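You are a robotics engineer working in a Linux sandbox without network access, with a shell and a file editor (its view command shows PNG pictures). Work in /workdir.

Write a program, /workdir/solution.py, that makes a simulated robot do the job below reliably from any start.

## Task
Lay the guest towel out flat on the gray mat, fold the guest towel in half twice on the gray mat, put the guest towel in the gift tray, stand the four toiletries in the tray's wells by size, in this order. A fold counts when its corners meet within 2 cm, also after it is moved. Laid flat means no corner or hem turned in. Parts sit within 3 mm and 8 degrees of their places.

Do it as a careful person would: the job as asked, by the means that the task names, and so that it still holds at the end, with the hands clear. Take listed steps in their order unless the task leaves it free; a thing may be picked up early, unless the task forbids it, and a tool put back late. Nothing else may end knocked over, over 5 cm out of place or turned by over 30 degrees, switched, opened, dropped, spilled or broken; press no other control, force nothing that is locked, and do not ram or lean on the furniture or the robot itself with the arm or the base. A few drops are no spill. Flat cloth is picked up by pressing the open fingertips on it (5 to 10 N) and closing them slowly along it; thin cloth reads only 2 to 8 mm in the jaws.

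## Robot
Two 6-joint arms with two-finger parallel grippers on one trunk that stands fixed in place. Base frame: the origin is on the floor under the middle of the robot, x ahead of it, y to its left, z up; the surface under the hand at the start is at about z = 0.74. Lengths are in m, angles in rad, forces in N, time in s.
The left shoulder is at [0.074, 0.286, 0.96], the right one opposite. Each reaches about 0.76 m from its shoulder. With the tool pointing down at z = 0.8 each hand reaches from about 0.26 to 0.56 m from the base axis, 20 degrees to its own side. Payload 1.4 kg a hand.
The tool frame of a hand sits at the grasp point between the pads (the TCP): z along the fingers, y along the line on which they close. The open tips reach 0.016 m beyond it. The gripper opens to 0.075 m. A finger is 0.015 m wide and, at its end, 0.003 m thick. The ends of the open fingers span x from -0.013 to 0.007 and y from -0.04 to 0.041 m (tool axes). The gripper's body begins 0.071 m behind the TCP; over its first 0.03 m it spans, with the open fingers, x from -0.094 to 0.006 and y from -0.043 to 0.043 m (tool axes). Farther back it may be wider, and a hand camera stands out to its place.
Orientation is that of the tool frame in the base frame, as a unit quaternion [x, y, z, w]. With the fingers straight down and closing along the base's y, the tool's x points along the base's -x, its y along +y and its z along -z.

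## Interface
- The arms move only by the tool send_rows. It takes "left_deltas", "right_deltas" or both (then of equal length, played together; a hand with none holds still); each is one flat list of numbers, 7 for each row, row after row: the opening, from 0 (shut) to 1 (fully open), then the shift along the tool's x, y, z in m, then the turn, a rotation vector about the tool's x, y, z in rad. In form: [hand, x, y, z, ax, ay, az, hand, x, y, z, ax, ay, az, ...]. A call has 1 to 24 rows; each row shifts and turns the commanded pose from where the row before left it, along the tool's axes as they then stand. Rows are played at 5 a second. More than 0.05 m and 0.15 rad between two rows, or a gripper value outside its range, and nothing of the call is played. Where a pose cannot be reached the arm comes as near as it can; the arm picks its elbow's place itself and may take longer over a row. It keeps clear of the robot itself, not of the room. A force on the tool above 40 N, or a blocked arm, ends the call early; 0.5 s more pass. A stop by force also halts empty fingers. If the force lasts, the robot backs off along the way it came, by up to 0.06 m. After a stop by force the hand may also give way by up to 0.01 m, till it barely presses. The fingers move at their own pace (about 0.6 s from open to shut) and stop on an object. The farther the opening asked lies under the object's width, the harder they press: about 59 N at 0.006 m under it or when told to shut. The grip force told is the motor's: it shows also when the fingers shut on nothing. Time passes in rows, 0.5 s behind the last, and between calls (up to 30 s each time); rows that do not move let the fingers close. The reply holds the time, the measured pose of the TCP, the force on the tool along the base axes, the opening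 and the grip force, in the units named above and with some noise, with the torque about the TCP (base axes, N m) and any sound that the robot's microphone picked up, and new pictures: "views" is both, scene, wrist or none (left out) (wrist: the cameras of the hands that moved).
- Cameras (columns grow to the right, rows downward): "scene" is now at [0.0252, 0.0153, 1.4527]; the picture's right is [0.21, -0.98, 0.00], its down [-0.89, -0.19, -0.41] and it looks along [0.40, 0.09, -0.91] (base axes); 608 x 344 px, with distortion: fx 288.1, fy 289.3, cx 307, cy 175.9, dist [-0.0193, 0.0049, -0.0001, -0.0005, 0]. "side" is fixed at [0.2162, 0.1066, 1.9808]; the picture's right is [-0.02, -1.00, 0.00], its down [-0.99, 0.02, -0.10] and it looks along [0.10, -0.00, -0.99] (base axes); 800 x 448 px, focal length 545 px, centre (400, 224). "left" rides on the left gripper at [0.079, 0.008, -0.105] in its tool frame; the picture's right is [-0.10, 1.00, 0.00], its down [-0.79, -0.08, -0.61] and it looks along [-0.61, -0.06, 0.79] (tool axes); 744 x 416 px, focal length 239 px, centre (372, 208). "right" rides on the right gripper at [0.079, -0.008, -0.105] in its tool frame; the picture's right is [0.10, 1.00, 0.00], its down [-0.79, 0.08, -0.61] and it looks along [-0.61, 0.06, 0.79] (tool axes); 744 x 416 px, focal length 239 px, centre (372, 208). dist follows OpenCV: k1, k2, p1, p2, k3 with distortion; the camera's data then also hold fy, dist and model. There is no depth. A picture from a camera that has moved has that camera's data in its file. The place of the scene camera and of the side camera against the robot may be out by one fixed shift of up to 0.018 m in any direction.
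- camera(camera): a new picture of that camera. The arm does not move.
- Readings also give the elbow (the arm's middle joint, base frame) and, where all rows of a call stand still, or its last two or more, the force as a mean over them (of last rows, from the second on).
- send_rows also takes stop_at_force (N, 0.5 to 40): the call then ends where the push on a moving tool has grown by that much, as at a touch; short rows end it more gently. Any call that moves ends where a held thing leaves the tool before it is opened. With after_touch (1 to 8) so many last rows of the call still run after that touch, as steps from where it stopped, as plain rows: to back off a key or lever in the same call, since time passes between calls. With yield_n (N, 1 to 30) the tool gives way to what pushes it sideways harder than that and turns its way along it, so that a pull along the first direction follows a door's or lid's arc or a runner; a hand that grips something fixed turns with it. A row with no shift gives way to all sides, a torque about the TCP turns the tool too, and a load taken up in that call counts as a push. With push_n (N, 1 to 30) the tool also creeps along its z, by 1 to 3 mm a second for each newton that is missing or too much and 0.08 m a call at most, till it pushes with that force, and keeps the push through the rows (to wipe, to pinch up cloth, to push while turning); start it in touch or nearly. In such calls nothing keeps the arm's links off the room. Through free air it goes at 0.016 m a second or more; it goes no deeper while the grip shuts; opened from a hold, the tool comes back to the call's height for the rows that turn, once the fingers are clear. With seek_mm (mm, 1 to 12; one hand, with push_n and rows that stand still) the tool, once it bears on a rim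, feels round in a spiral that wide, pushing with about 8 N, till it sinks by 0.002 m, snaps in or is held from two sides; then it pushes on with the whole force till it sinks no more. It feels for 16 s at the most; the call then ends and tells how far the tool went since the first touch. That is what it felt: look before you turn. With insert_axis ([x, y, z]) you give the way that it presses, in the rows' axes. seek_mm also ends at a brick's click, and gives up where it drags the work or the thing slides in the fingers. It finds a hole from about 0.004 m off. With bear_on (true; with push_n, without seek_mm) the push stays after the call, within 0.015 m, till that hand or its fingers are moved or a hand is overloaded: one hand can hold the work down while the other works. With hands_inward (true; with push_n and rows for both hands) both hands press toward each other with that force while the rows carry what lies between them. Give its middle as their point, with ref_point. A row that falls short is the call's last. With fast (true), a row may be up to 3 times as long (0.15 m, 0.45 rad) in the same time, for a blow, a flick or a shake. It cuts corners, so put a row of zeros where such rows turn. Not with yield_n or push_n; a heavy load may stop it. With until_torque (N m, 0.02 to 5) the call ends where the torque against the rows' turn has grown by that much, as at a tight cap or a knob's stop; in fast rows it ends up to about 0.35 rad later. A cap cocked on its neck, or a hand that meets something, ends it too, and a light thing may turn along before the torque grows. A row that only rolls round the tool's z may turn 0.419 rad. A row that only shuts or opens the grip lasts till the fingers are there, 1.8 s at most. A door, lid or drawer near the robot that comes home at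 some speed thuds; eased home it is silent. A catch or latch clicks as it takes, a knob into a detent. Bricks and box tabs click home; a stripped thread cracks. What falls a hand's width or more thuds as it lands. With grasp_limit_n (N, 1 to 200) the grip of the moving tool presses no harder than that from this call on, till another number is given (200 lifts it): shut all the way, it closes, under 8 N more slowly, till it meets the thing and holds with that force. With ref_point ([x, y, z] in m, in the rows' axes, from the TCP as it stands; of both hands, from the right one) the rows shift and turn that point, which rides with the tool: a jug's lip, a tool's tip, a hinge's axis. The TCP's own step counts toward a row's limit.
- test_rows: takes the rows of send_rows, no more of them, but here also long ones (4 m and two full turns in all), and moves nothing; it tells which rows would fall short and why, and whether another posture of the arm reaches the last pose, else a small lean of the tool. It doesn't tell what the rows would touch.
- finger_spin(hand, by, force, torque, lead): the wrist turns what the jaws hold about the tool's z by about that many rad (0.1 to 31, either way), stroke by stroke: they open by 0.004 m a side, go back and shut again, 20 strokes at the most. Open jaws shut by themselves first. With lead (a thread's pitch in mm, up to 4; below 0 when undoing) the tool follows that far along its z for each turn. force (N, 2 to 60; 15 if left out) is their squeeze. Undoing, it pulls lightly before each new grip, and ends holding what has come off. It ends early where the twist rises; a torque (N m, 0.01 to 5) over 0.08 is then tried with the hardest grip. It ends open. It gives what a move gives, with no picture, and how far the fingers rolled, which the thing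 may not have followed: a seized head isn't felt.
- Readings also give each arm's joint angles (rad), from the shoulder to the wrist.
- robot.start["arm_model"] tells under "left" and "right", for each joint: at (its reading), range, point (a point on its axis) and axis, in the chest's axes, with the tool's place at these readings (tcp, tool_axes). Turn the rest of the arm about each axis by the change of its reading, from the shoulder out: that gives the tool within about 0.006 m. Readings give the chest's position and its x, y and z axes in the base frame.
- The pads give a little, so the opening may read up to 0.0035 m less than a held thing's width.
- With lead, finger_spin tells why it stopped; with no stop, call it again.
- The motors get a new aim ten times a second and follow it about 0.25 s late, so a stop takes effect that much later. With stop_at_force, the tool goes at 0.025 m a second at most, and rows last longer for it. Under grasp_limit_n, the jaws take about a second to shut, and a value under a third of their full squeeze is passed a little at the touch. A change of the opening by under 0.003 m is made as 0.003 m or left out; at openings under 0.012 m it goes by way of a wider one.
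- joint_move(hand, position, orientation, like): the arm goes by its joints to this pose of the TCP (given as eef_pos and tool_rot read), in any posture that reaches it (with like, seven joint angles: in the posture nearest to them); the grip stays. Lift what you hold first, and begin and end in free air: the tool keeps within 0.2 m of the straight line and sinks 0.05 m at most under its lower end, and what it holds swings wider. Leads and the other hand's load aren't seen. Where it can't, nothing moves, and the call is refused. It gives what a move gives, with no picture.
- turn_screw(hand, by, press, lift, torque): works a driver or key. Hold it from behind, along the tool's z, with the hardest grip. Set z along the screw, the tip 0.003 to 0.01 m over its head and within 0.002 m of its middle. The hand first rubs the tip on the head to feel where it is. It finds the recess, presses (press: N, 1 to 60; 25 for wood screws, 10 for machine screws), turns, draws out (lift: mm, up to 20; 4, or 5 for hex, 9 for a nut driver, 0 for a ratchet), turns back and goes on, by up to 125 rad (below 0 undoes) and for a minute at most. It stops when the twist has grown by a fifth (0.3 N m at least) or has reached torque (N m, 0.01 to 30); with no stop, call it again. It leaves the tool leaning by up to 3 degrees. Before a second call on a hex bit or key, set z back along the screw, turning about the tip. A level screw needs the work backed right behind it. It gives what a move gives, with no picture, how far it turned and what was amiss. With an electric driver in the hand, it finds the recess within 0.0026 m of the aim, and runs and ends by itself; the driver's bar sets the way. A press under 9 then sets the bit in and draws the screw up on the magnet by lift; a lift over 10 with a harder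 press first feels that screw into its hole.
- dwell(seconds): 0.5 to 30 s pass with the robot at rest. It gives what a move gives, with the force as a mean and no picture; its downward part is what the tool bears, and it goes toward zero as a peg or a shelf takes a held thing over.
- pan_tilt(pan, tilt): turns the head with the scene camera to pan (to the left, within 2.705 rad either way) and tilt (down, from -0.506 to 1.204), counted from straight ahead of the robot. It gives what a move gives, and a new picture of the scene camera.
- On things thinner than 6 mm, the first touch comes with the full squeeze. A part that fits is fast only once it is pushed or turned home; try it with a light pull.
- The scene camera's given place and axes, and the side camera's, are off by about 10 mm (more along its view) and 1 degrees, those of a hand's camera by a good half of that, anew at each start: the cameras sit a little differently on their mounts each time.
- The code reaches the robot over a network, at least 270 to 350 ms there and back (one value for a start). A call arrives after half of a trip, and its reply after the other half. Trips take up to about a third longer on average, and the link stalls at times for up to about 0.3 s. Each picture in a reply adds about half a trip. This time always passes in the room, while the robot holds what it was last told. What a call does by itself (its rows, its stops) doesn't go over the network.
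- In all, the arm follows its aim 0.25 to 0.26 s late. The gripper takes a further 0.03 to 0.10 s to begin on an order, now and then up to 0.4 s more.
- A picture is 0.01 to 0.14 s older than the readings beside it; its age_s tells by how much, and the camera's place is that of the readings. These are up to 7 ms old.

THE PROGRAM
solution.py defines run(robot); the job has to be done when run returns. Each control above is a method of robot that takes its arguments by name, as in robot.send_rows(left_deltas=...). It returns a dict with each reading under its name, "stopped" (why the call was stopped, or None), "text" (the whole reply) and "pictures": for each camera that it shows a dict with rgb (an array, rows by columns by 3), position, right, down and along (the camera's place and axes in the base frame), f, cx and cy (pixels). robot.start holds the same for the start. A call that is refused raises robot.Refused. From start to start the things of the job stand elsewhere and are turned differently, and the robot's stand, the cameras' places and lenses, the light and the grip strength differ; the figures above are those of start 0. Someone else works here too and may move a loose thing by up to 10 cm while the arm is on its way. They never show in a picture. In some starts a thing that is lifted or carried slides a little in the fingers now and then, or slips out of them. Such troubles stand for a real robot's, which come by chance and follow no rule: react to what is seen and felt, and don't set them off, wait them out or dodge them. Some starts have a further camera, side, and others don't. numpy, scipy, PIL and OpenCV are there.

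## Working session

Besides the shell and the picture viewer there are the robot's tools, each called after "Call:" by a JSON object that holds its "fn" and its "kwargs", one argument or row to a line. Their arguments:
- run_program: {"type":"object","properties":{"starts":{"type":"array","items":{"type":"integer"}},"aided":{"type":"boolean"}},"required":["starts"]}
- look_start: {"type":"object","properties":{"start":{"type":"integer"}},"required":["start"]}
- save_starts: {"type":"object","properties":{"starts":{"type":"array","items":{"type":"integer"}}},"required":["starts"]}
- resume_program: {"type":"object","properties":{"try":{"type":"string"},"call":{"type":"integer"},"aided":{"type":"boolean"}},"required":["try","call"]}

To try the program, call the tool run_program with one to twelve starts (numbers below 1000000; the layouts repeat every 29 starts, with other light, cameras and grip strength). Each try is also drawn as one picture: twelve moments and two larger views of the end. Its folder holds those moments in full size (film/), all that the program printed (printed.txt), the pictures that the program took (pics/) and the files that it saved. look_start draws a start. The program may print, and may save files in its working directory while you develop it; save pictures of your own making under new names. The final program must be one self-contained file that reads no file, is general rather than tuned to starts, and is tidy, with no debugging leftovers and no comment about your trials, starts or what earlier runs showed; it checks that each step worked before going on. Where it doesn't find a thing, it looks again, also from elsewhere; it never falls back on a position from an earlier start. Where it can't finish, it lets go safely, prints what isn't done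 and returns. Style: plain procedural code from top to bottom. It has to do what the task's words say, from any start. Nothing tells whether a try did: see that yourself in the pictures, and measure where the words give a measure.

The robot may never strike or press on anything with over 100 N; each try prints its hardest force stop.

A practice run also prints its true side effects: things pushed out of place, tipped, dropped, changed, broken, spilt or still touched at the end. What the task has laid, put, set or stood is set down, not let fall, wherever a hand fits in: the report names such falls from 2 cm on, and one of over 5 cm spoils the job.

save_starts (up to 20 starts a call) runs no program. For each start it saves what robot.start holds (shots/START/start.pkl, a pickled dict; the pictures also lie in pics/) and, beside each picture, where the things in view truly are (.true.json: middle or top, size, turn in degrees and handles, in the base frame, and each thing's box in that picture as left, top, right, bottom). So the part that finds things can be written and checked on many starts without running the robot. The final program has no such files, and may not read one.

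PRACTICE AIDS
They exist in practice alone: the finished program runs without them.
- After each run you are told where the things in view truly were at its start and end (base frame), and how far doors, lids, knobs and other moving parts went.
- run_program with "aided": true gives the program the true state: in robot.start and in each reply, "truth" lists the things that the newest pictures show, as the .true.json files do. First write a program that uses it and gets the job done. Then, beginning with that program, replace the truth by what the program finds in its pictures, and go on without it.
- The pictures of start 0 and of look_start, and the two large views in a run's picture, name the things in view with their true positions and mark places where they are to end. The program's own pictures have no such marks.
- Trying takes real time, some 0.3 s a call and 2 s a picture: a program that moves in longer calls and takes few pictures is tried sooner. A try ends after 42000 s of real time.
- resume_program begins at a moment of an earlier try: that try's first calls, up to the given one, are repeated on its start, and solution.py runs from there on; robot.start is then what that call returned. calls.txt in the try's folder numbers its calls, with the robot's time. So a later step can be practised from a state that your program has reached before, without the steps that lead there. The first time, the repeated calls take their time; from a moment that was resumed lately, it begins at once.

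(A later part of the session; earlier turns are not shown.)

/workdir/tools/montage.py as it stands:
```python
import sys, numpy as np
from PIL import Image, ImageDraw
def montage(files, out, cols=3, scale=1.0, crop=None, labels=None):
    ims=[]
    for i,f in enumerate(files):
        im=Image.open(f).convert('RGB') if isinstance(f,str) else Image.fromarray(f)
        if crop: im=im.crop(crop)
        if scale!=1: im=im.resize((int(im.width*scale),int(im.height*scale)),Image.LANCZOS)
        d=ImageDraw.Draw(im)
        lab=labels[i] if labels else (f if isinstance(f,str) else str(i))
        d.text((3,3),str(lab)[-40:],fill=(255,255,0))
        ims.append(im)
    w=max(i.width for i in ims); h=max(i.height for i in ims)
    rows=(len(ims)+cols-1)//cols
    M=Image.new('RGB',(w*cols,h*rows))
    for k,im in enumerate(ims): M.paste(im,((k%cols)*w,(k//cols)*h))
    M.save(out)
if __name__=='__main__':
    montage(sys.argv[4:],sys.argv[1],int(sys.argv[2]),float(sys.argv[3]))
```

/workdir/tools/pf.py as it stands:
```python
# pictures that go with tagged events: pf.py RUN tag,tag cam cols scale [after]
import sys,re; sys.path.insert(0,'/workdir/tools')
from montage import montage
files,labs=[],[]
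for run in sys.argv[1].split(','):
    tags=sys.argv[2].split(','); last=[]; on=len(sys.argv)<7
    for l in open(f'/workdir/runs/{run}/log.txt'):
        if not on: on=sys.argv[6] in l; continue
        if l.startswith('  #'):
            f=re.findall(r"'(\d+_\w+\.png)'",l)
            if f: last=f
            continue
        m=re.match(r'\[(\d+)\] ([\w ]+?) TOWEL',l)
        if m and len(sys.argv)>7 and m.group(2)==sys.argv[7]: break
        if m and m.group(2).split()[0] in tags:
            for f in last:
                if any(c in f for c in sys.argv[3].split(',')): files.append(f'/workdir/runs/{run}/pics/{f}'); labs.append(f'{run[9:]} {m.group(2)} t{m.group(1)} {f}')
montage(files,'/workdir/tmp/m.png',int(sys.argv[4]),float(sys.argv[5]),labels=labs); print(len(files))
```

```bash
cd /workdir; cat src/e_tray.py | sed -n 1,30p; grep -n "def \|^[A-Z_, ]* = " src/k_wells.py src/d_survey.py src/e_tray.py src/j_things.py | cut -c1-200
```

```text
# ---------------------------------------------------------------- the tray

TRAY_HALF = np.array([0.127, 0.12])
BOARD_HALF = np.array([0.165, 0.135])
WALL, BOARD_TOP, FLOOR, STRIP_TOP, RIM = 0.005, 0.75, 0.7565, 0.769, 0.774
STRIP, WELL_LINE, COMPARTMENT = 0.0507, 0.0862, np.array([-0.036, 0.0])
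WELLS = {"pot": (0.0818, 0.026), "vial": (0.0199, 0.0153), "tube": (-0.0381, 0.0193), "balm": (-0.092, 0.0113)}


def tray_edges(pose, seen_from):
    """The tray's outline; its frame's x runs from the towel's compartment to the wells."""
    local = in_frame(seen_from, pose)
    count = 24 if seen_from[2] > 1.2 else 48
    rows = []
    for n in np.array([[1.0, 0, 0], [-1, 0, 0], [0, 1, 0], [0, -1, 0]]):
        t = at(left_of(n), 0.0)
        out, half = np.abs(n[:2]) @ TRAY_HALF, np.abs(t[:2]) @ TRAY_HALF
        beyond = local @ n[:2] - out
        a, b = n * out - t * half, n * out + t * half
        z = BOARD_TOP + 0.001 if beyond > 0 else RIM
        rows.append(straight_edge(at(a, z), at(b, z), n, TRAY, beyond < 0.03 or count > 24, count))
        rows.append(straight_edge(at(a, RIM), at(b, RIM), n, LIGHT, beyond > 0.012, count))
        a, b = n * (out - WALL) - t * (half - WALL), n * (out - WALL) + t * (half - WALL)
        a[0], b[0] = min(a[0], STRIP), min(b[0], STRIP)
        shown, top = local @ n[:2] < a @ n - 0.03, STRIP_TOP if n[0] > 0 else RIM
        rows.append(straight_edge(at(a, top), at(b, top), -n, LIGHT, shown))
        rows.append(straight_edge(at(a, FLOOR), at(b, FLOOR), n, LIGHT, shown))
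    for along, radius in WELLS.values():
        centre = np.array([WELL_LINE, along])
src/k_wells.py:5:SPINS = np.arange(24) * np.pi / 12
src/k_wells.py:6:GRIP_FORCE = 40.0
src/k_wells.py:7:NUDGES = np.array([[0, 0], [1, 0], [-1, 0], [0, 1], [0, -1]]) * 0.002
src/k_wells.py:10:def note_tray(pose):
src/k_wells.py:17:def well(name, tray=None):
src/k_wells.py:21:def without_load(view):
src/k_wells.py:26:def other_views():
src/k_wells.py:41:def shows(view, name, foot, axes):
src/k_wells.py:47:def take_stock(stood):
src/k_wells.py:69:def tray_near(view):
src/k_wells.py:75:def grasp_pose(name, foot, axes, spin, lean):
src/k_wells.py:77:    R = axes @ grip_axes(np.stack(np.broadcast_arrays(spin, 0.0, lean), -1))
src/k_wells.py:81:def best_spin(hand, name, foot, axes, lean, spare):
src/k_wells.py:95:def plan_move(name):
src/k_wells.py:110:def free_spots(name):
src/k_wells.py:121:def close_look(hand, name):
src/k_wells.py:146:def approach(name):
src/k_wells.py:166:def pick(hand, name, p, R):
src/k_wells.py:180:def in_hand(hand, name, held):
src/k_wells.py:196:def standing_pose(hand, held, foot):
src/k_wells.py:198:    R = measured(hand)[1]
src/k_wells.py:199:    R = upright(R @ held[1][:, 2]).T @ R
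src/k_wells.py:203:def held_lean(held):
src/k_wells.py:207:def bring(hand, name, held, goal):
src/k_wells.py:210:    R = grip_axes([best_spin(hand, name, goal, np.eye(3), lean, 0.012)[0], 0.0, lean])
src/k_wells.py:230:def well_in_view(hand, name):
src/k_wells.py:234:    def sight(x):
src/k_wells.py:248:def set_upright(hand, name, held, spot=None):
src/k_wells.py:280:def release(hand, name):
src/k_wells.py:287:def in_well(hand, name):
src/k_wells.py:300:def stand_in_well(name):
src/k_wells.py:325:def stand_toiletries():
src/d_survey.py:4:MAT, MAT_TOP = np.array([0.2, 0.45]), 0.7413
src/d_survey.py:5:PARK = {"left": (np.array([0.09, 0.55, 0.98]), tool_axes(1.4)), "right": (np.array([0.26, -0.48, 0.98]), tool_axes(-0.4))}
src/d_survey.py:6:TOUR = {"left": [(0.40, 0.30, 0.98, 0.0, 0.45), (0.33, 0.10, 0.94, -1.6, 0.0), (0.25, 0.50, 0.92, -0.6, 0.0),
src/d_survey.py:10:ARM_SPREAD = np.array([0.012, 0.012, 0.012, 0.06, 0.05, 0.06, 0.03, 0.004, 0.007, 0.005, 0.01, 0.01, 0.01])
src/d_survey.py:11:PLAY = np.array([0.005] * 3 + [0.001] * 3)
src/d_survey.py:12:HEAD_SPREAD = np.array([0.015] * 3 + [0.015] * 3)
src/d_survey.py:15:def plan_grid(cell, low=(0.0, -0.6), high=(0.9, 1.0)):
src/d_survey.py:19:def in_frame(points, pose):
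src/d_survey.py:25:def from_frame(points, pose):
src/d_survey.py:30:def box_distance(local, half):
src/d_survey.py:35:def best_match(layers, grid, pattern, size, angles):
src/d_survey.py:50:def share(mask):
src/d_survey.py:54:def find_mat(view):
src/d_survey.py:58:    def pattern(local):
src/d_survey.py:65:def rectangle_edges(pose, half, z, channel, inward, count=24):
src/d_survey.py:71:def calibrate(views, mat):
src/d_survey.py:77:    def error_of(name, x):
src/d_survey.py:83:    def sights(with_tray):
src/d_survey.py:91:            def posed(x, view=view, own=own):
src/d_survey.py:125:def survey():
src/e_tray.py:4:TRAY_HALF = np.array([0.127, 0.12])
src/e_tray.py:5:BOARD_HALF = np.array([0.165, 0.135])
src/e_tray.py:6:WALL, BOARD_TOP, FLOOR, STRIP_TOP, RIM = 0.005, 0.75, 0.7565, 0.769, 0.774
src/e_tray.py:7:STRIP, WELL_LINE, COMPARTMENT = 0.0507, 0.0862, np.array([-0.036, 0.0])
src/e_tray.py:8:WELLS = {"pot": (0.0818, 0.026), "vial": (0.0199, 0.0153), "tube": (-0.0381, 0.0193), "balm": (-0.092, 0.0113)}
src/e_tray.py:11:def tray_edges(pose, seen_from):
src/e_tray.py:41:def tray_solids(pose):
src/e_tray.py:51:def fit_tray(view, pose, windows=(4, 3, 2), spread=(0.02, 0.02, 0.1)):
src/e_tray.py:56:def find_tray(view):
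src/e_tray.py:61:    def pattern(local):
src/e_tray.py:72:def find_board(view, tray):
src/e_tray.py:80:    def pattern(local):
src/j_things.py:7:TOILETRIES = {"pot": (0.0253, 0.035, 0.0255, 0.035, 0.046, 0.022, 0.001),
src/j_things.py:13:def own_colour(view, name):
src/j_things.py:24:def upright(axis):
src/j_things.py:29:def thing_outline(name, eye):
src/j_things.py:48:def grain(layers, faint):
src/j_things.py:56:def fit_thing(view, name, foot, axes, spread):
src/j_things.py:79:def ground(xy):
src/j_things.py:85:def thing_pixels(view, name, foot, axes):
src/j_things.py:94:def find_thing(view, name, middle, size):
src/j_things.py:106:        def patch(image, times):
src/j_things.py:126:def note_thing(name, foot, axes):
src/j_things.py:136:def without_things(view, names):
```

```bash
cd /workdir; python tools/ev.py 024 nipped,lifted4,pinned,opened | grep -A4 -E "nipped|^[0-9]" | grep -v '^--' | cut -c1-130 | awk '/^[0-9]/{print $1; k=0} /nipped/{k=1} k&&!/^[0-9]/{print}'; python tools/pf.py 024_start381,024_start570,024_start695,024_start507 lifted4,pinned,lifted left 3 0.7 'op b'
```

```text
350
   nipped       (+0.1 +0.6 0.2) (+0.0 -0.2 0.9) (+0.9 -0.2 1.2) (-1.1 -0.2 2.4) span 2.0 at 43.6 57.8 top 4.2 #136
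   lifted4      (+0.2 -0.9 5.2) (-0.1 +0.0 7.9) (+0.9 +0.1 8.7) (-1.0 +0.7 9.4) span 2.0 at 42.6 58.6 top 13.7 #137
   pinned       (+0.1 +1.0 0.2) (-0.2 -0.2 1.0) (+0.9 -0.5 1.4) (-0.9 -0.3 2.2) span 1.8 at 43.6 58.3 top 5.3 #141
   opened       (+0.0 +1.1 0.3) (-0.1 -0.3 1.0) (+0.9 -0.9 1.2) (-1.0 +0.1 2.3) span 2.2 at 45.8 58.5 top 4.7 #143
381
   nipped       (+0.8 +0.4 0.3) (+1.2 -1.3 0.8) (-0.4 +0.8 0.7) (-1.5 +0.2 1.4) span 3.1 at 45.4 52.8 top 5.0 #138
   lifted4      (-0.3 -0.7 4.6) (+1.1 -0.5 9.6) (+0.3 +0.5 8.0) (-1.1 +0.7 9.4) span 2.5 at 44.3 53.6 top 14.4 #139
   pinned       (-0.9 +0.8 0.2) (+1.5 -1.3 0.9) (+0.2 +0.6 0.6) (-0.7 -0.0 1.3) span 3.2 at 44.8 53.4 top 5.6 #144
   opened       (-1.2 +0.1 0.2) (+1.3 -1.8 0.5) (+0.6 +0.7 0.3) (-0.7 +1.0 1.4) span 3.4 at 44.5 53.5 top 4.8 #146
412
474
507
   nipped       (+0.6 +0.2 0.2) (+1.1 -0.4 0.9) (+0.7 -0.3 1.4) (-2.2 +0.4 1.8) span 3.4 at 41.7 52.5 top 4.5 #137
   lifted4      (+1.3 -0.9 7.5) (+0.7 -0.1 9.8) (+0.3 +0.2 10.6) (-2.4 +0.8 9.8) span 4.1 at 41.1 53.5 top 14.5 #138
   pinned       (+1.0 +0.0 0.2) (+1.2 -0.6 1.1) (+0.4 -0.1 1.6) (-2.5 +0.6 1.3) span 3.9 at 41.2 53.2 top 4.9 #143
   opened       (+0.7 -0.4 0.2) (+1.0 -0.5 0.8) (+0.3 -0.3 1.3) (-2.0 +1.1 2.3) span 3.4 at 42.9 53.1 top 4.2 #145
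570
   nipped       (+0.7 +0.0 0.2) (+0.8 -1.0 0.8) (+0.2 +0.6 1.2) (-1.6 +0.4 2.1) span 2.8 at 47.3 55.0 top 4.4 #129
   lifted4      (+0.7 -0.8 7.4) (+0.5 -0.5 9.6) (+0.4 +0.5 9.7) (-1.5 +0.8 10.4) span 2.7 at 46.2 55.4 top 14.3 #130
   pinned       (-0.2 -0.4 0.3) (+0.7 -0.7 1.3) (+0.6 +0.6 1.6) (-1.0 +0.4 2.0) span 1.9 at 46.9 55.0 top 5.0 #135
   opened       (-1.0 -0.5 0.3) (+0.8 -1.0 1.8) (+1.2 +0.0 2.0) (-0.9 +1.4 1.8) span 2.9 at 46.2 55.2 top 4.7 #137
602
   nipped       (+0.5 +0.3 0.2) (+0.8 -1.4 0.8) (+0.2 -0.2 0.8) (-1.4 +1.4 1.6) span 3.6 at 43.3 48.0 top 4.8 #137
   lifted4      (+1.1 -0.9 6.6) (+0.5 -0.7 9.7) (+0.3 +0.1 9.2) (-2.1 +1.6 6.9) span 4.1 at 41.7 49.1 top 14.1 #138
   pinned       (+0.7 -1.8 0.1) (+0.5 -0.7 0.7) (+0.2 +0.1 0.2) (-1.5 +2.3 0.5) span 4.7 at 41.7 48.8 top 5.1 #143
   opened       (+0.6 -4.0 0.2) (+0.2 -1.1 0.2) (+0.9 +1.0 0.7) (-1.6 +4.2 0.5) span 8.6 at 42.8 48.9 top 4.8 #145
633
   nipped       (+1.3 +0.1 0.2) (+1.5 -1.1 1.1) (-0.2 +0.3 0.5) (-2.5 +0.6 1.4) span 4.4 at 46.9 58.1 top 4.9 #135
   lifted4      (+1.3 -0.8 6.4) (+1.0 -0.2 10.3) (-0.1 +0.5 8.4) (-2.0 +0.6 8.6) span 3.5 at 45.8 59.2 top 14.4 #136
   pinned       (+0.8 +0.3 1.7) (+1.7 -1.0 3.1) (-0.6 +0.4 2.7) (-1.9 +0.2 2.0) span 3.8 at 47.0 57.3 top 5.7 #141
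   opened       (+0.6 -0.3 1.6) (+1.3 -1.6 2.8) (-0.1 +0.6 2.4) (-1.8 +1.4 1.7) span 4.3 at 47.5 58.4 top 4.2 #143
665
   nipped       (+0.5 -0.2 0.2) (+0.8 -1.2 1.2) (+0.7 +0.3 1.0) (-2.1 +1.1 1.4) span 3.7 at 48.5 57.9 top 4.6 #137
   lifted4      (+1.1 -1.3 8.2) (+0.5 -0.8 11.1) (+0.3 +0.8 11.1) (-1.8 +1.4 9.9) span 4.0 at 47.2 59.1 top 15.1 #138
   pinned       (+0.6 -0.2 0.7) (+0.8 -1.1 2.3) (+0.6 +0.2 2.2) (-2.0 +1.2 1.9) span 3.5 at 47.4 58.9 top 5.9 #142
   opened       (+0.6 -0.1 0.2) (+0.8 -1.4 0.8) (+0.7 +0.3 0.9) (-2.2 +1.4 2.4) span 4.1 at 49.8 58.3 top 4.0 #144
695
   nipped       (+1.1 -0.1 0.2) (+1.0 +0.0 0.8) (-0.2 +0.4 1.0) (-1.9 -0.3 1.5) span 3.0 at 49.6 66.7 top 4.5 #134
   lifted4      (+1.0 -0.5 6.6) (+1.1 -0.1 8.7) (-0.2 +0.5 8.8) (-1.8 +0.0 8.7) span 2.9 at 49.0 67.5 top 13.3 #135
   pinned       (-0.2 -0.2 0.2) (+1.4 -0.0 0.7) (+0.2 +0.4 1.4) (-1.5 -0.0 1.7) span 2.9 at 49.2 66.4 top 5.3 #147
   opened       (-0.1 -0.6 0.2) (+1.6 -0.6 0.7) (+0.3 +0.3 1.2) (-1.9 +0.9 1.2) span 3.8 at 51.3 65.7 top 3.8 #149
12
```

View /workdir/tmp/m.png

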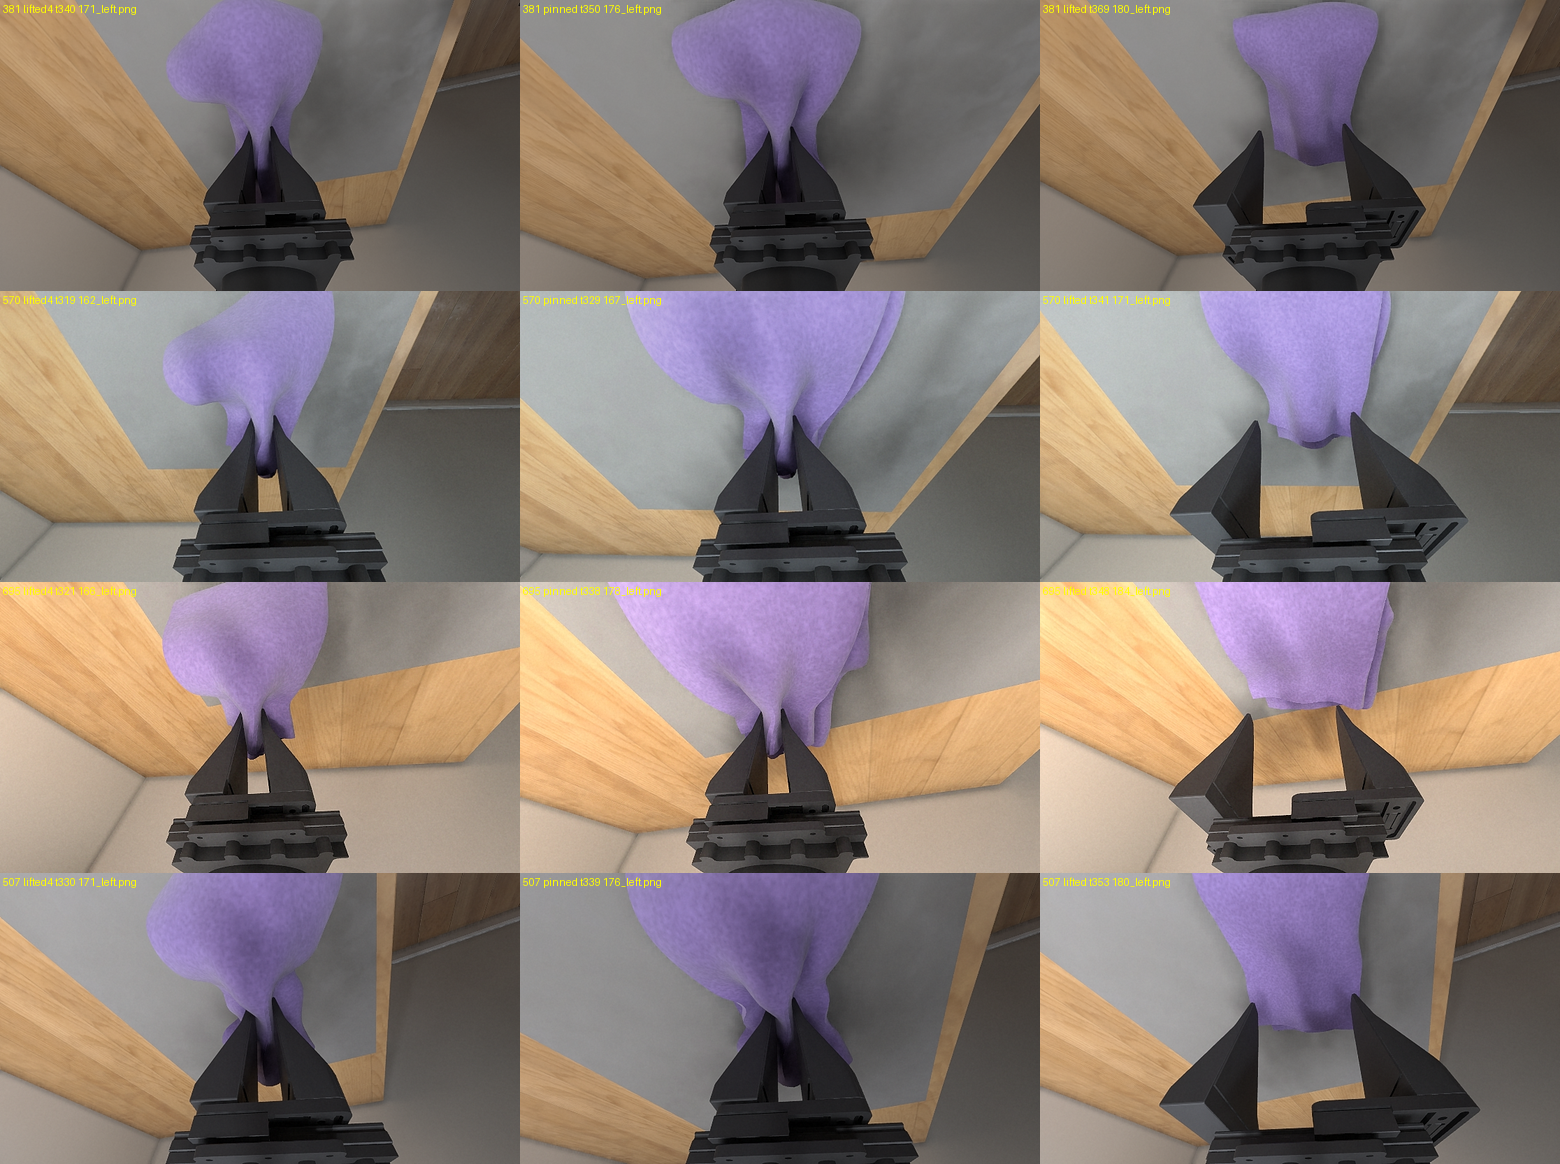

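```bash
cd /workdir; python tools/f2.py 019 2>&1 | cut -c1-170 | head -70
```

```text
86 middle 'from2': 0.045 real 2856
Traceback (most recent call last):
  File "/workdir/tools/f2.py", line 18, in <module>
    if t in sys.argv[2].split(',') and order is not None:
            ~~~~~~~~^^^
IndexError: list index out of range
```

```bash
cd /workdir; python tools/f2.py 019 fold1,lifted2,fold2,lifted4,tray,carried,after,end 2>&1 | cut -c1-170 | head -70; grep -ohE '\] [a-z0-9 ]+ TOWEL' runs/019_start118/log.txt | uniq | tr '\n' ' '
```

```text
86 middle 'from2': 0.045 real 2856
   fold1  (-18.5 +0.0 1.3) (-18.4 +1.2 0.2) (+18.9 -0.6 0.3) (+17.9 -0.6 0.9) top 0.763
   lifted  (-2.0 -2.3 3.8) (-0.8 +0.3 3.3) (+0.6 +0.3 3.4) (+2.1 +1.6 6.4) top 0.964
   fold2  (-1.1 -1.2 0.2) (+0.6 -0.1 0.2) (+1.2 -0.2 0.7) (-0.7 +1.6 1.3) top 0.779
   lifted crease (-2.5 +0.7 5.1) (-1.1 +0.6 5.5) (+1.9 -2.6 6.1) (+1.5 +1.2 9.4) top 0.998
   lifted clamp (-0.3 +0.3 18.8) (+1.2 +0.2 21.0) (-0.1 -1.8 20.1) (-0.9 +1.2 24.0) top 1.001
111 end 'from2': 0.05 real 2922
   fold1  (+18.0 -0.3 0.6) (+19.5 -1.2 1.6) (-17.8 +1.8 1.6) (-19.7 -0.2 0.2) top 0.763
   fold2  (-1.6 +1.8 0.2) (-0.1 +0.9 1.0) (+1.9 -0.5 1.0) (-0.3 -2.0 1.7) top 0.776
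   lifted nip (-0.7 +1.5 20.1) (+0.2 +1.0 20.1) (+1.5 -0.9 19.9) (-1.2 -1.7 21.4) top 0.979
118 middle 'from2': 0.06 real 2939
   fold1  (-18.6 +2.0 0.9) (-18.7 +1.8 0.2) (+18.9 -1.9 0.3) (+18.3 -1.9 1.8) top 0.765
   lifted  (-4.2 +1.8 6.2) (-1.5 +0.9 4.9) (+2.0 -1.8 2.6) (+3.9 -1.0 4.9) top 0.974
   fold2  (-2.3 +2.0 0.2) (-0.5 +0.6 0.5) (+1.3 -1.6 0.3) (+1.6 -0.9 1.3) top 0.775
   lifted clamp (-0.1 +1.5 20.2) (-0.1 +0.5 21.1) (-0.1 -1.3 22.4) (+0.4 -0.7 23.8) top 1.0
149 middle 'from2': 0.045 real 2713
   fold1  (-18.3 +1.0 1.9) (-18.7 +0.9 0.2) (+18.8 -0.8 0.5) (+18.3 -1.1 2.2) top 0.763
   lifted  (-4.3 +1.0 5.0) (-0.6 -0.6 2.5) (+1.6 +0.5 2.8) (+3.4 -0.8 5.4) top 0.966
   fold2  (-2.5 +1.8 0.2) (+0.9 -1.1 0.3) (+2.0 -0.3 0.7) (-0.4 -0.3 3.0) top 0.781
   lifted nip (-0.4 +1.4 20.9) (-0.3 -1.0 18.7) (+1.0 -0.1 19.9) (-0.1 -0.2 22.7) top 0.996
191 end 'from2': 0.05 real 2849
   fold1  (+18.1 +0.7 0.2) (+18.9 +0.4 0.7) (-17.8 +0.8 0.3) (-19.4 -1.8 0.2) top 0.76
   fold2  (-0.8 +0.9 0.2) (+0.1 +0.8 0.6) (+0.9 +0.4 1.6) (-0.3 -2.1 3.5) top 0.785
   lifted crease (-1.4 +0.8 6.5) (-0.8 -0.2 7.3) (+0.7 +0.1 7.3) (+1.5 -0.8 9.7) top 0.997
   lifted clamp (+1.6 +0.4 20.3) (+0.4 -0.2 21.1) (-0.4 +0.3 21.8) (-1.4 -0.4 24.1) top 0.985
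209 middle 'from2': 0.06 real 2818
   fold1  (-19.0 -1.9 1.8) (-17.8 -0.8 0.2) (+18.6 +1.1 0.2) (+18.3 +1.6 1.4) top 0.762
   lifted  (-5.2 +0.6 7.5) (+0.4 -0.2 5.3) (+1.5 -0.2 5.2) (+3.4 -0.1 7.0) top 0.982
   fold2  (-4.1 +1.8 0.2) (+0.8 -0.8 0.2) (+1.7 -0.7 0.7) (+1.5 -0.3 1.9) top 0.773
   lifted nip (-2.6 +3.2 18.6) (+0.0 -0.4 18.8) (+1.1 -1.7 20.1) (+1.5 -1.1 22.7) top 0.986
275 end 'from2': 0.05 real 3049
   fold1  (+18.3 +1.5 0.3) (+18.8 -1.0 1.8) (-18.7 -0.7 1.6) (-18.4 +0.2 0.2) top 0.763
   fold2  (-0.1 +1.4 0.3) (+0.3 -0.5 0.9) (+1.0 -0.9 1.4) (-1.2 +0.1 2.3) top 0.783
   lifted nip (-0.5 +1.0 18.2) (+0.2 -0.6 19.4) (+0.6 -0.6 19.9) (-0.4 +0.3 21.8) top 0.99
   lifted clamp (+1.7 +0.1 21.3) (-0.4 -0.5 22.1) (-0.4 -0.0 22.6) (-0.8 +0.5 26.8) top 1.009
309 middle 'from2': 0.06 real 2531
   fold1  (-17.9 +1.2 0.8) (-18.3 +0.2 0.2) (+18.2 +1.1 0.3) (+18.1 -2.4 3.5) top 0.776
   lifted  (-4.8 +1.6 4.6) (+0.4 -0.5 0.8) (+1.2 -0.0 4.4) (+3.1 -1.0 5.3) top 0.968
   fold2  (-2.2 +2.8 0.2) (+2.4 -1.0 0.2) (-0.2 -0.2 0.8) (+0.1 -1.6 1.8) top 0.781
   lifted crease (-1.8 +3.4 6.3) (+0.4 -1.7 3.4) (+0.3 -0.9 7.1) (+1.2 -0.7 8.6) top 0.994
341 middle 'from2': 0.045 real 3060
   fold1  (-18.4 -0.7 2.3) (-18.3 -1.3 0.2) (+18.4 +1.2 0.3) (+18.3 +0.9 1.5) top 0.764
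   lifted  (-3.5 +1.1 5.4) (-0.3 -0.5 3.2) (+0.8 -0.3 3.0) (+3.0 -0.5 4.1) top 0.964
   fold2  (-2.5 +1.9 0.2) (+0.0 -0.7 0.3) (+1.0 -0.7 0.7) (+1.6 -0.6 1.5) top 0.775
   lifted nip (-0.8 +1.9 23.4) (-0.3 -0.5 21.8) (+0.2 -0.8 22.0) (+0.8 -0.8 22.6) top 0.999
369 end 'from2': 0.05 real 2748
   fold1  (+18.1 +4.4 0.2) (+18.9 -4.1 1.8) (-18.2 -3.3 1.5) (-18.9 +3.0 0.2) top 0.769
   fold2  (+1.8 +3.5 0.2) (+1.9 -5.6 2.0) (-0.6 -2.0 1.9) (-3.1 +4.0 1.0) top 0.787
] look0 TOWEL ] over TOWEL ] look1 TOWEL ] hung1 TOWEL ] over TOWEL ] look2 TOWEL ] hung1 TOWEL ] over TOWEL ] look3 TOWEL ] hover TOWEL ] over TOWEL ] pinned TOWEL ] opened TOWEL ] fold1 TOWEL ] lifted2 TOWEL ] over TOWEL ] pinned TOWEL ] opened TOWEL ] fold2 TOWEL ] lifted4 TOWEL ] over TOWEL ] pinned TOWEL ] opened TOWEL ] moved TOWEL 
```

```bash
cd /workdir; python tools/f2.py 019 fold2,lifted4,moved,moved2,again,pinned 2>&1 | cut -c1-120 | grep -vE "^   pinned  " | head -70; cat tools/f2.py | tail -16
```

```text
86 middle 'from2': 0.045 real 2856
   fold2  (-1.1 -1.2 0.2) (+0.6 -0.1 0.2) (+1.2 -0.2 0.7) (-0.7 +1.6 1.3) top 0.779
   lifted crease (-2.5 +0.7 5.1) (-1.1 +0.6 5.5) (+1.9 -2.6 6.1) (+1.5 +1.2 9.4) top 0.998
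   pinned crease (-1.6 +0.9 0.2) (+0.1 +1.2 0.4) (+1.9 -2.7 1.4) (-0.5 +0.5 1.3) top 0.799
   moved crease (-1.6 +0.9 0.2) (+0.2 +1.3 0.4) (+1.8 -2.7 1.4) (-0.4 +0.5 1.3) top 0.776
   lifted clamp (-0.3 +0.3 18.8) (+1.2 +0.2 21.0) (-0.1 -1.8 20.1) (-0.9 +1.2 24.0) top 1.001
   pinned clamp (-1.4 +1.2 1.7) (+1.8 +0.3 4.3) (+0.5 -1.2 3.4) (-0.8 -0.1 8.0) top 0.826
   moved clamp (-3.8 +0.8 1.7) (+0.7 +0.6 3.5) (+1.9 -1.9 2.4) (+1.1 +0.5 5.9) top 0.806
111 end 'from2': 0.05 real 2922
   fold2  (-1.6 +1.8 0.2) (-0.1 +0.9 1.0) (+1.9 -0.5 1.0) (-0.3 -2.0 1.7) top 0.776
   lifted nip (-0.7 +1.5 20.1) (+0.2 +1.0 20.1) (+1.5 -0.9 19.9) (-1.2 -1.7 21.4) top 0.979
   pinned nip (+1.3 +0.5 1.8) (+0.9 -0.2 1.8) (-0.4 -1.4 1.7) (-1.7 +1.2 3.5) top 0.805
   moved nip (-1.8 +1.3 1.7) (-0.2 +0.7 1.8) (+1.6 -0.8 1.7) (+0.5 -1.3 4.3) top 0.799
118 middle 'from2': 0.06 real 2939
   fold2  (-2.3 +2.0 0.2) (-0.5 +0.6 0.5) (+1.3 -1.6 0.3) (+1.6 -0.9 1.3) top 0.775
   lifted clamp (-0.1 +1.5 20.2) (-0.1 +0.5 21.1) (-0.1 -1.3 22.4) (+0.4 -0.7 23.8) top 1.0
   pinned clamp (-0.2 +0.7 1.7) (-0.8 +0.7 4.9) (+1.0 -0.5 5.5) (+0.0 -0.8 7.0) top 0.839
   moved clamp (-1.2 +0.8 1.7) (+2.2 +0.4 3.5) (+2.7 -1.8 3.5) (-3.6 +0.6 4.5) top 0.816
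149 middle 'from2': 0.045 real 2713
   fold2  (-2.5 +1.8 0.2) (+0.9 -1.1 0.3) (+2.0 -0.3 0.7) (-0.4 -0.3 3.0) top 0.781
   lifted nip (-0.4 +1.4 20.9) (-0.3 -1.0 18.7) (+1.0 -0.1 19.9) (-0.1 -0.2 22.7) top 0.996
   pinned nip (-0.0 +1.4 2.6) (-1.9 -0.6 1.7) (+1.3 -0.2 1.8) (+0.7 -0.6 4.8) top 0.818
   moved nip (+0.0 +1.2 2.1) (-2.5 -0.3 1.7) (+0.5 -0.5 1.7) (+2.0 -0.4 5.2) top 0.809
191 end 'from2': 0.05 real 2849
   fold2  (-0.8 +0.9 0.2) (+0.1 +0.8 0.6) (+0.9 +0.4 1.6) (-0.3 -2.1 3.5) top 0.785
   lifted crease (-1.4 +0.8 6.5) (-0.8 -0.2 7.3) (+0.7 +0.1 7.3) (+1.5 -0.8 9.7) top 0.997
   pinned crease (-0.7 +1.4 0.3) (+0.2 +0.0 0.8) (+1.2 -0.2 1.6) (-0.7 -1.3 2.7) top 0.796
   moved crease (-0.7 +1.4 0.3) (+0.2 +0.1 0.8) (+1.2 -0.2 1.6) (-0.7 -1.2 2.7) top 0.787
   lifted clamp (+1.6 +0.4 20.3) (+0.4 -0.2 21.1) (-0.4 +0.3 21.8) (-1.4 -0.4 24.1) top 0.985
   pinned clamp (-1.2 +1.9 3.4) (+0.3 +0.8 5.2) (-0.7 -0.6 6.1) (+1.5 -2.2 7.5) top 0.816
   moved clamp (-0.5 +0.7 2.8) (+1.2 +0.2 4.3) (+0.9 +0.1 5.3) (-1.5 -1.0 5.7) top 0.805
209 middle 'from2': 0.06 real 2818
   fold2  (-4.1 +1.8 0.2) (+0.8 -0.8 0.2) (+1.7 -0.7 0.7) (+1.5 -0.3 1.9) top 0.773
   lifted nip (-2.6 +3.2 18.6) (+0.0 -0.4 18.8) (+1.1 -1.7 20.1) (+1.5 -1.1 22.7) top 0.986
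   pinned nip (+0.7 -0.1 1.7) (-1.6 -0.5 4.6) (-0.1 +0.0 4.6) (+1.1 +0.6 7.6) top 0.834
   moved nip (-0.4 -1.0 1.7) (-0.3 +1.0 3.0) (+0.5 +0.2 3.5) (+0.3 -0.2 4.7) top 0.808
275 end 'from2': 0.05 real 3049
   fold2  (-0.1 +1.4 0.3) (+0.3 -0.5 0.9) (+1.0 -0.9 1.4) (-1.2 +0.1 2.3) top 0.783
   lifted nip (-0.5 +1.0 18.2) (+0.2 -0.6 19.4) (+0.6 -0.6 19.9) (-0.4 +0.3 21.8) top 0.99
   pinned nip (+0.2 +1.1 0.2) (+0.2 -0.8 0.8) (+0.4 -0.8 1.3) (-0.9 +0.5 2.7) top 0.801
   moved nip (-1.2 +1.0 0.4) (+0.9 -0.9 0.7) (+1.1 -0.9 1.2) (-0.8 +0.8 1.8) top 0.781
   lifted clamp (+1.7 +0.1 21.3) (-0.4 -0.5 22.1) (-0.4 -0.0 22.6) (-0.8 +0.5 26.8) top 1.009
   pinned clamp (+1.1 +2.0 1.9) (+0.5 -0.1 3.7) (-0.2 -0.1 4.0) (-1.4 -1.8 7.4) top 0.825
   moved clamp (-1.6 -1.9 1.7) (+1.0 -0.7 1.7) (+0.9 +0.3 2.0) (-0.2 +2.4 4.5) top 0.796
309 middle 'from2': 0.06 real 2531
   fold2  (-2.2 +2.8 0.2) (+2.4 -1.0 0.2) (-0.2 -0.2 0.8) (+0.1 -1.6 1.8) top 0.781
   lifted crease (-1.8 +3.4 6.3) (+0.4 -1.7 3.4) (+0.3 -0.9 7.1) (+1.2 -0.7 8.6) top 0.994
   pinned crease (-0.9 +4.2 0.3) (+2.4 -3.2 0.2) (-0.4 -0.8 1.2) (-1.2 -0.2 2.2) top 0.798
   moved crease (-2.3 +3.7 0.3) (+3.3 -2.3 0.2) (-0.1 -0.9 1.2) (-1.0 -0.6 2.1) top 0.779
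341 middle 'from2': 0.045 real 3060
   fold2  (-2.5 +1.9 0.2) (+0.0 -0.7 0.3) (+1.0 -0.7 0.7) (+1.6 -0.6 1.5) top 0.775
   lifted nip (-0.8 +1.9 23.4) (-0.3 -0.5 21.8) (+0.2 -0.8 22.0) (+0.8 -0.8 22.6) top 0.999
   pinned nip (+2.0 +1.4 2.5) (-0.5 +0.8 1.6) (-1.0 -0.8 1.9) (-0.6 -1.5 2.1) top 0.813
   moved nip (-1.0 +2.3 2.6) (-1.0 -0.5 1.7) (+0.4 -1.0 1.7) (+1.5 -0.8 1.7) top 0.797
369 end 'from2': 0.05 real 2748
   fold2  (+1.8 +3.5 0.2) (+1.9 -5.6 2.0) (-0.6 -2.0 1.9) (-3.1 +4.0 1.0) top 0.787
    print(d.split('start')[-1],'middle' if 'lifted2' in L else 'end',re.search(r"'from2': [\d.]+",L).group(0), 'real',re.findall(r'real=(\d+)',L)[-1])
    for l in L.split('\n'):
        if l.startswith('  #'): n=int(l.split()[0][1:])
        if ' into ' in l: how=l.split()[2]
        m=re.match(r'\[(\d+)\] ([\w ]+?) TOWEL (\[\[.*\]\]) open ([\d.]+) top ([\d.]+)',l)
        if not m: continue
        c=np.array(eval(m.group(3)))*100; t=m.group(2)
        if t=='fold1':
            y=np.argsort(c[:,1]); R=y[:2][np.argsort(c[y[:2],2])]; Lf=y[2:][np.argsort(c[y[2:],2])]
            order=[R[1],R[0],Lf[0],Lf[1]] if 'lifted2' in L else [Lf[0],Lf[1],R[1],R[0]]
        if t in sys.argv[2].split(',') and order is not None:
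            a=np.array([0,1.]); b=np.array([1.,0])
            if t=='moved':
                mid=np.array(things(tr[n]['reply'])['guest towel']['centre'][:2])*100; v=c[:,:2].mean(0)-mid; th=np.arctan2(v[1],v[0])+0.6; a=np.array([np.cos(th),np.sin(th)]); b=np.array([a[1],-a[0]])
            r=c[order]-[*c[:,:2].mean(0),74.13]
            print('  ',t[:6],how,' '.join('(%+.1f %+.1f %.1f)'%(q[:2]@a,q[:2]@b,q[2]) for q in r),'top',m.group(5))
```

```bash
cd /workdir; for n in 633 602 443 539; do echo == $n; grep -vE '^  #' runs/024_start$n/log.txt | sed '/FLAT/q' | grep -E "look TOWEL|uneven|MISS|pair|closed|spread" | cut -c1-230 | sed -E 's/TOWEL //; s/, /,/g' | tail -n $([ $n -gt 600 ] && echo 2 || echo 24); done
```

```text
== 633
[175] look [[0.496,0.571,0.744],[0.244,0.564,0.743],[0.243,0.201,0.743],[0.496,0.209,0.743]] open 0.96 top 0.754 edges [0.252 0.363 0.253 0.362] diag [0.448 0.435]
[175] uneven [0.4841 0.3942 0.7057 0.708  0.    ]
== 602
[178] look [[0.502,0.458,0.744],[0.253,0.444,0.744],[0.257,0.082,0.743],[0.506,0.083,0.743]] open 0.98 top 0.753 edges [0.249 0.362 0.249 0.375] diag [0.449 0.441]
[178] uneven [0.5391 0.3042 0.7502 0.5029 0.    ]
== 443
[14] look [[0.353,0.588,0.743],[0.325,0.431,0.743],[0.294,0.379,0.743],[0.407,0.576,0.787]] open 0.31 top 0.799 edges [0.159 0.061 0.231 0.071] diag [0.217 0.172]
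[14] uneven [11.2136 12.0493  1.6494  3.5168  0.    ]
[37] closed left [-0.0024 -0.0015 -0.    ] 0.0037 [0.7,1.9,6.5]
[57] look [[0.477,0.553,0.743],[0.259,0.428,0.743],[0.351,0.169,0.756],[0.45,0.352,0.752]] open 0.76 top 0.784 edges [0.251 0.275 0.208 0.203] diag [0.404 0.206]
[57] uneven [8.5287 6.1896 0.4984 1.6545 0.    ]
[57] pair BC -0.68 0.4 0.27528167392690733 [0.02,0.02] 1.7864380367093666 1.5707963267948966
[74] closed right [ 0.0019  0.0029 -0.003 ] 0.0047 [-6.0,-8.6,9.4]
[91] closed left [ 0.0003 -0.0023  0.0001] 0.0028 [-0.2,1.4,2.4]
[95] spread 0.02047641999823019 0.05 [np.float64(0.25),np.float64(0.6587304301378585)] [array([1.5663,0.1   ,0.    ]),array([1.5663,0.65  ,0.    ])]
[118] look [[0.511,0.514,0.744],[0.257,0.518,0.743],[0.236,0.159,0.756],[0.409,0.335,0.752]] open 0.83 top 0.772 edges [0.254 0.36  0.247 0.206] diag [0.449 0.238]
[118] uneven [7.8168 5.1327 0.5311 0.4924 0.    ]
[118] pair BC -0.67 10.31 0.35436139744616685 [0.045,0.02] 1.774655323876861 1.4056476493802696
[118] pair -A 1.03 21.5 0.2525074256333863 [0.02,0.02] 2.1112158270654806 1.7033478590915707
[118] pair C- 1.71 0.25 0.2703849108215918 [0.02,0.02] 1.4056476493802696 2.1112158270654806
[135] closed left [ 0.0004 -0.0033 -0.0002] 0.004 [-0.1,1.9,0.3]
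[161] look [[0.486,0.43,0.743],[0.34,0.488,0.748],[0.34,0.171,0.744],[0.346,0.42,0.772]] open 0.36 top 0.779 edges [0.157 0.317 0.251 0.143] diag [0.297 0.072]
[161] uneven [13.2358  6.5585  1.2269  2.8962  0.    ]
[161] pair BC 0.06 0.35 0.3180251562376791 [0.02,0.02] 1.7864380367093666 1.7648305547664138
[177] closed right [-0.0015  0.0027 -0.001 ] 0.0022 [2.1,8.4,5.0]
[193] closed left [ 0.0032 -0.002  -0.0013] 0.0043 [1.2,3.0,4.1]
[197] spread 0.0060084782635406175 0.05 [np.float64(0.216),np.float64(0.6587304301378585)] [array([1.5663,0.    ,0.    ]),array([1.5663,0.65  ,0.    ])]
[205] MISS
[213] look [[0.544,0.53,0.744],[0.286,0.525,0.743],[0.288,0.158,0.75],[0.489,0.17,0.743]] open 0.97 top 0.765 edges [0.258 0.367 0.201 0.364] diag [0.452 0.409]
[213] uneven [1.9089 1.0146 0.5757 1.5802 0.    ]
== 539
[14] uneven [11.5528 13.4408  1.6464  4.1151  0.    ]
[39] closed left [-0.0005 -0.0043  0.0022] 0.0037 [2.8,3.4,5.6]
[59] look [[0.561,0.509,0.744],[0.396,0.433,0.743],[0.396,0.126,0.747],[0.517,0.318,0.752]] open 0.65 top 0.766 edges [0.182 0.307 0.227 0.196] diag [0.417 0.167]
[59] uneven [8.4503 8.4166 0.9457 1.2538 0.    ]
[59] pair BC 1.3 0.3 0.3040263146505581 [0.02,0.02] 2.1451011569695986 1.5707963267948966
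[77] closed right [ 0.0037  0.0013 -0.002 ] 0.0065 [-8.2,-9.2,10.0]
[95] closed left [-0.0038 -0.0038  0.0014] 0.0 [-1.8,-0.8,4.9]
[111] closed left [ 0.002  -0.0034  0.0011] 0.0 [2.0,2.7,7.4]
[111] MISS
[119] look [[0.549,0.503,0.744],[0.413,0.437,0.743],[0.408,0.119,0.763],[0.516,0.319,0.752]] open 0.65 top 0.769 edges [0.151 0.319 0.228 0.187] diag [0.41  0.157]
[119] uneven [8.7985 9.3398 0.8096 1.0888 0.    ]
[119] pair C- 1.77 0.99 0.27299816849202513 [0.02,0.02] 1.4876550949064553 2.1011464539976967
[119] pair -A 2.66 84.26 0.2355674001214941 [0.02,0.02] 2.1011464539976967 1.8956524612695578
[138] closed left [ 0.0021 -0.0073  0.0045] 0.006 [3.3,-2.1,2.2]
[153] MISS
[161] look [[0.479,0.495,0.743],[0.245,0.408,0.743],[0.321,0.421,0.804],[0.403,0.498,0.763]] open 0.23 top 0.807 edges [0.25  0.098 0.12  0.079] diag [0.185 0.183]
[161] uneven [21.6634 10.2902  2.3068  5.5589  0.    ]
[161] pair -B -0.29 29.23 0.2503197954617255 [0.02,0.02] 1.7864380367093666 1.677531999444032
[161] pair AB 0.64 29.23 0.2505992817228336 [0.02,0.02] 1.97568811307998 1.677531999444032
[161] pair A- 1.18 17.16 0.24720032362438385 [0.02,0.02] 1.97568811307998 1.6071439478139173
[161] pair -- 1.26 17.16 0.17173234989366462 [0.02,0.02] 2.0262473980457902 1.6071439478139173
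[179] closed left [-0.0017  0.0011  0.0067] 0.0063 [-3.1,-2.2,9.2]
[203] look [[0.385,0.374,0.743],[0.397,0.144,0.766],[0.393,0.271,0.743],[0.488,0.422,0.748]] open 0.35 top 0.786 edges [0.231 0.129 0.178 0.114] diag [0.103 0.293]
[203] uneven [ 9.8018 10.4978  1.4242  2.2402  0.    ]
```

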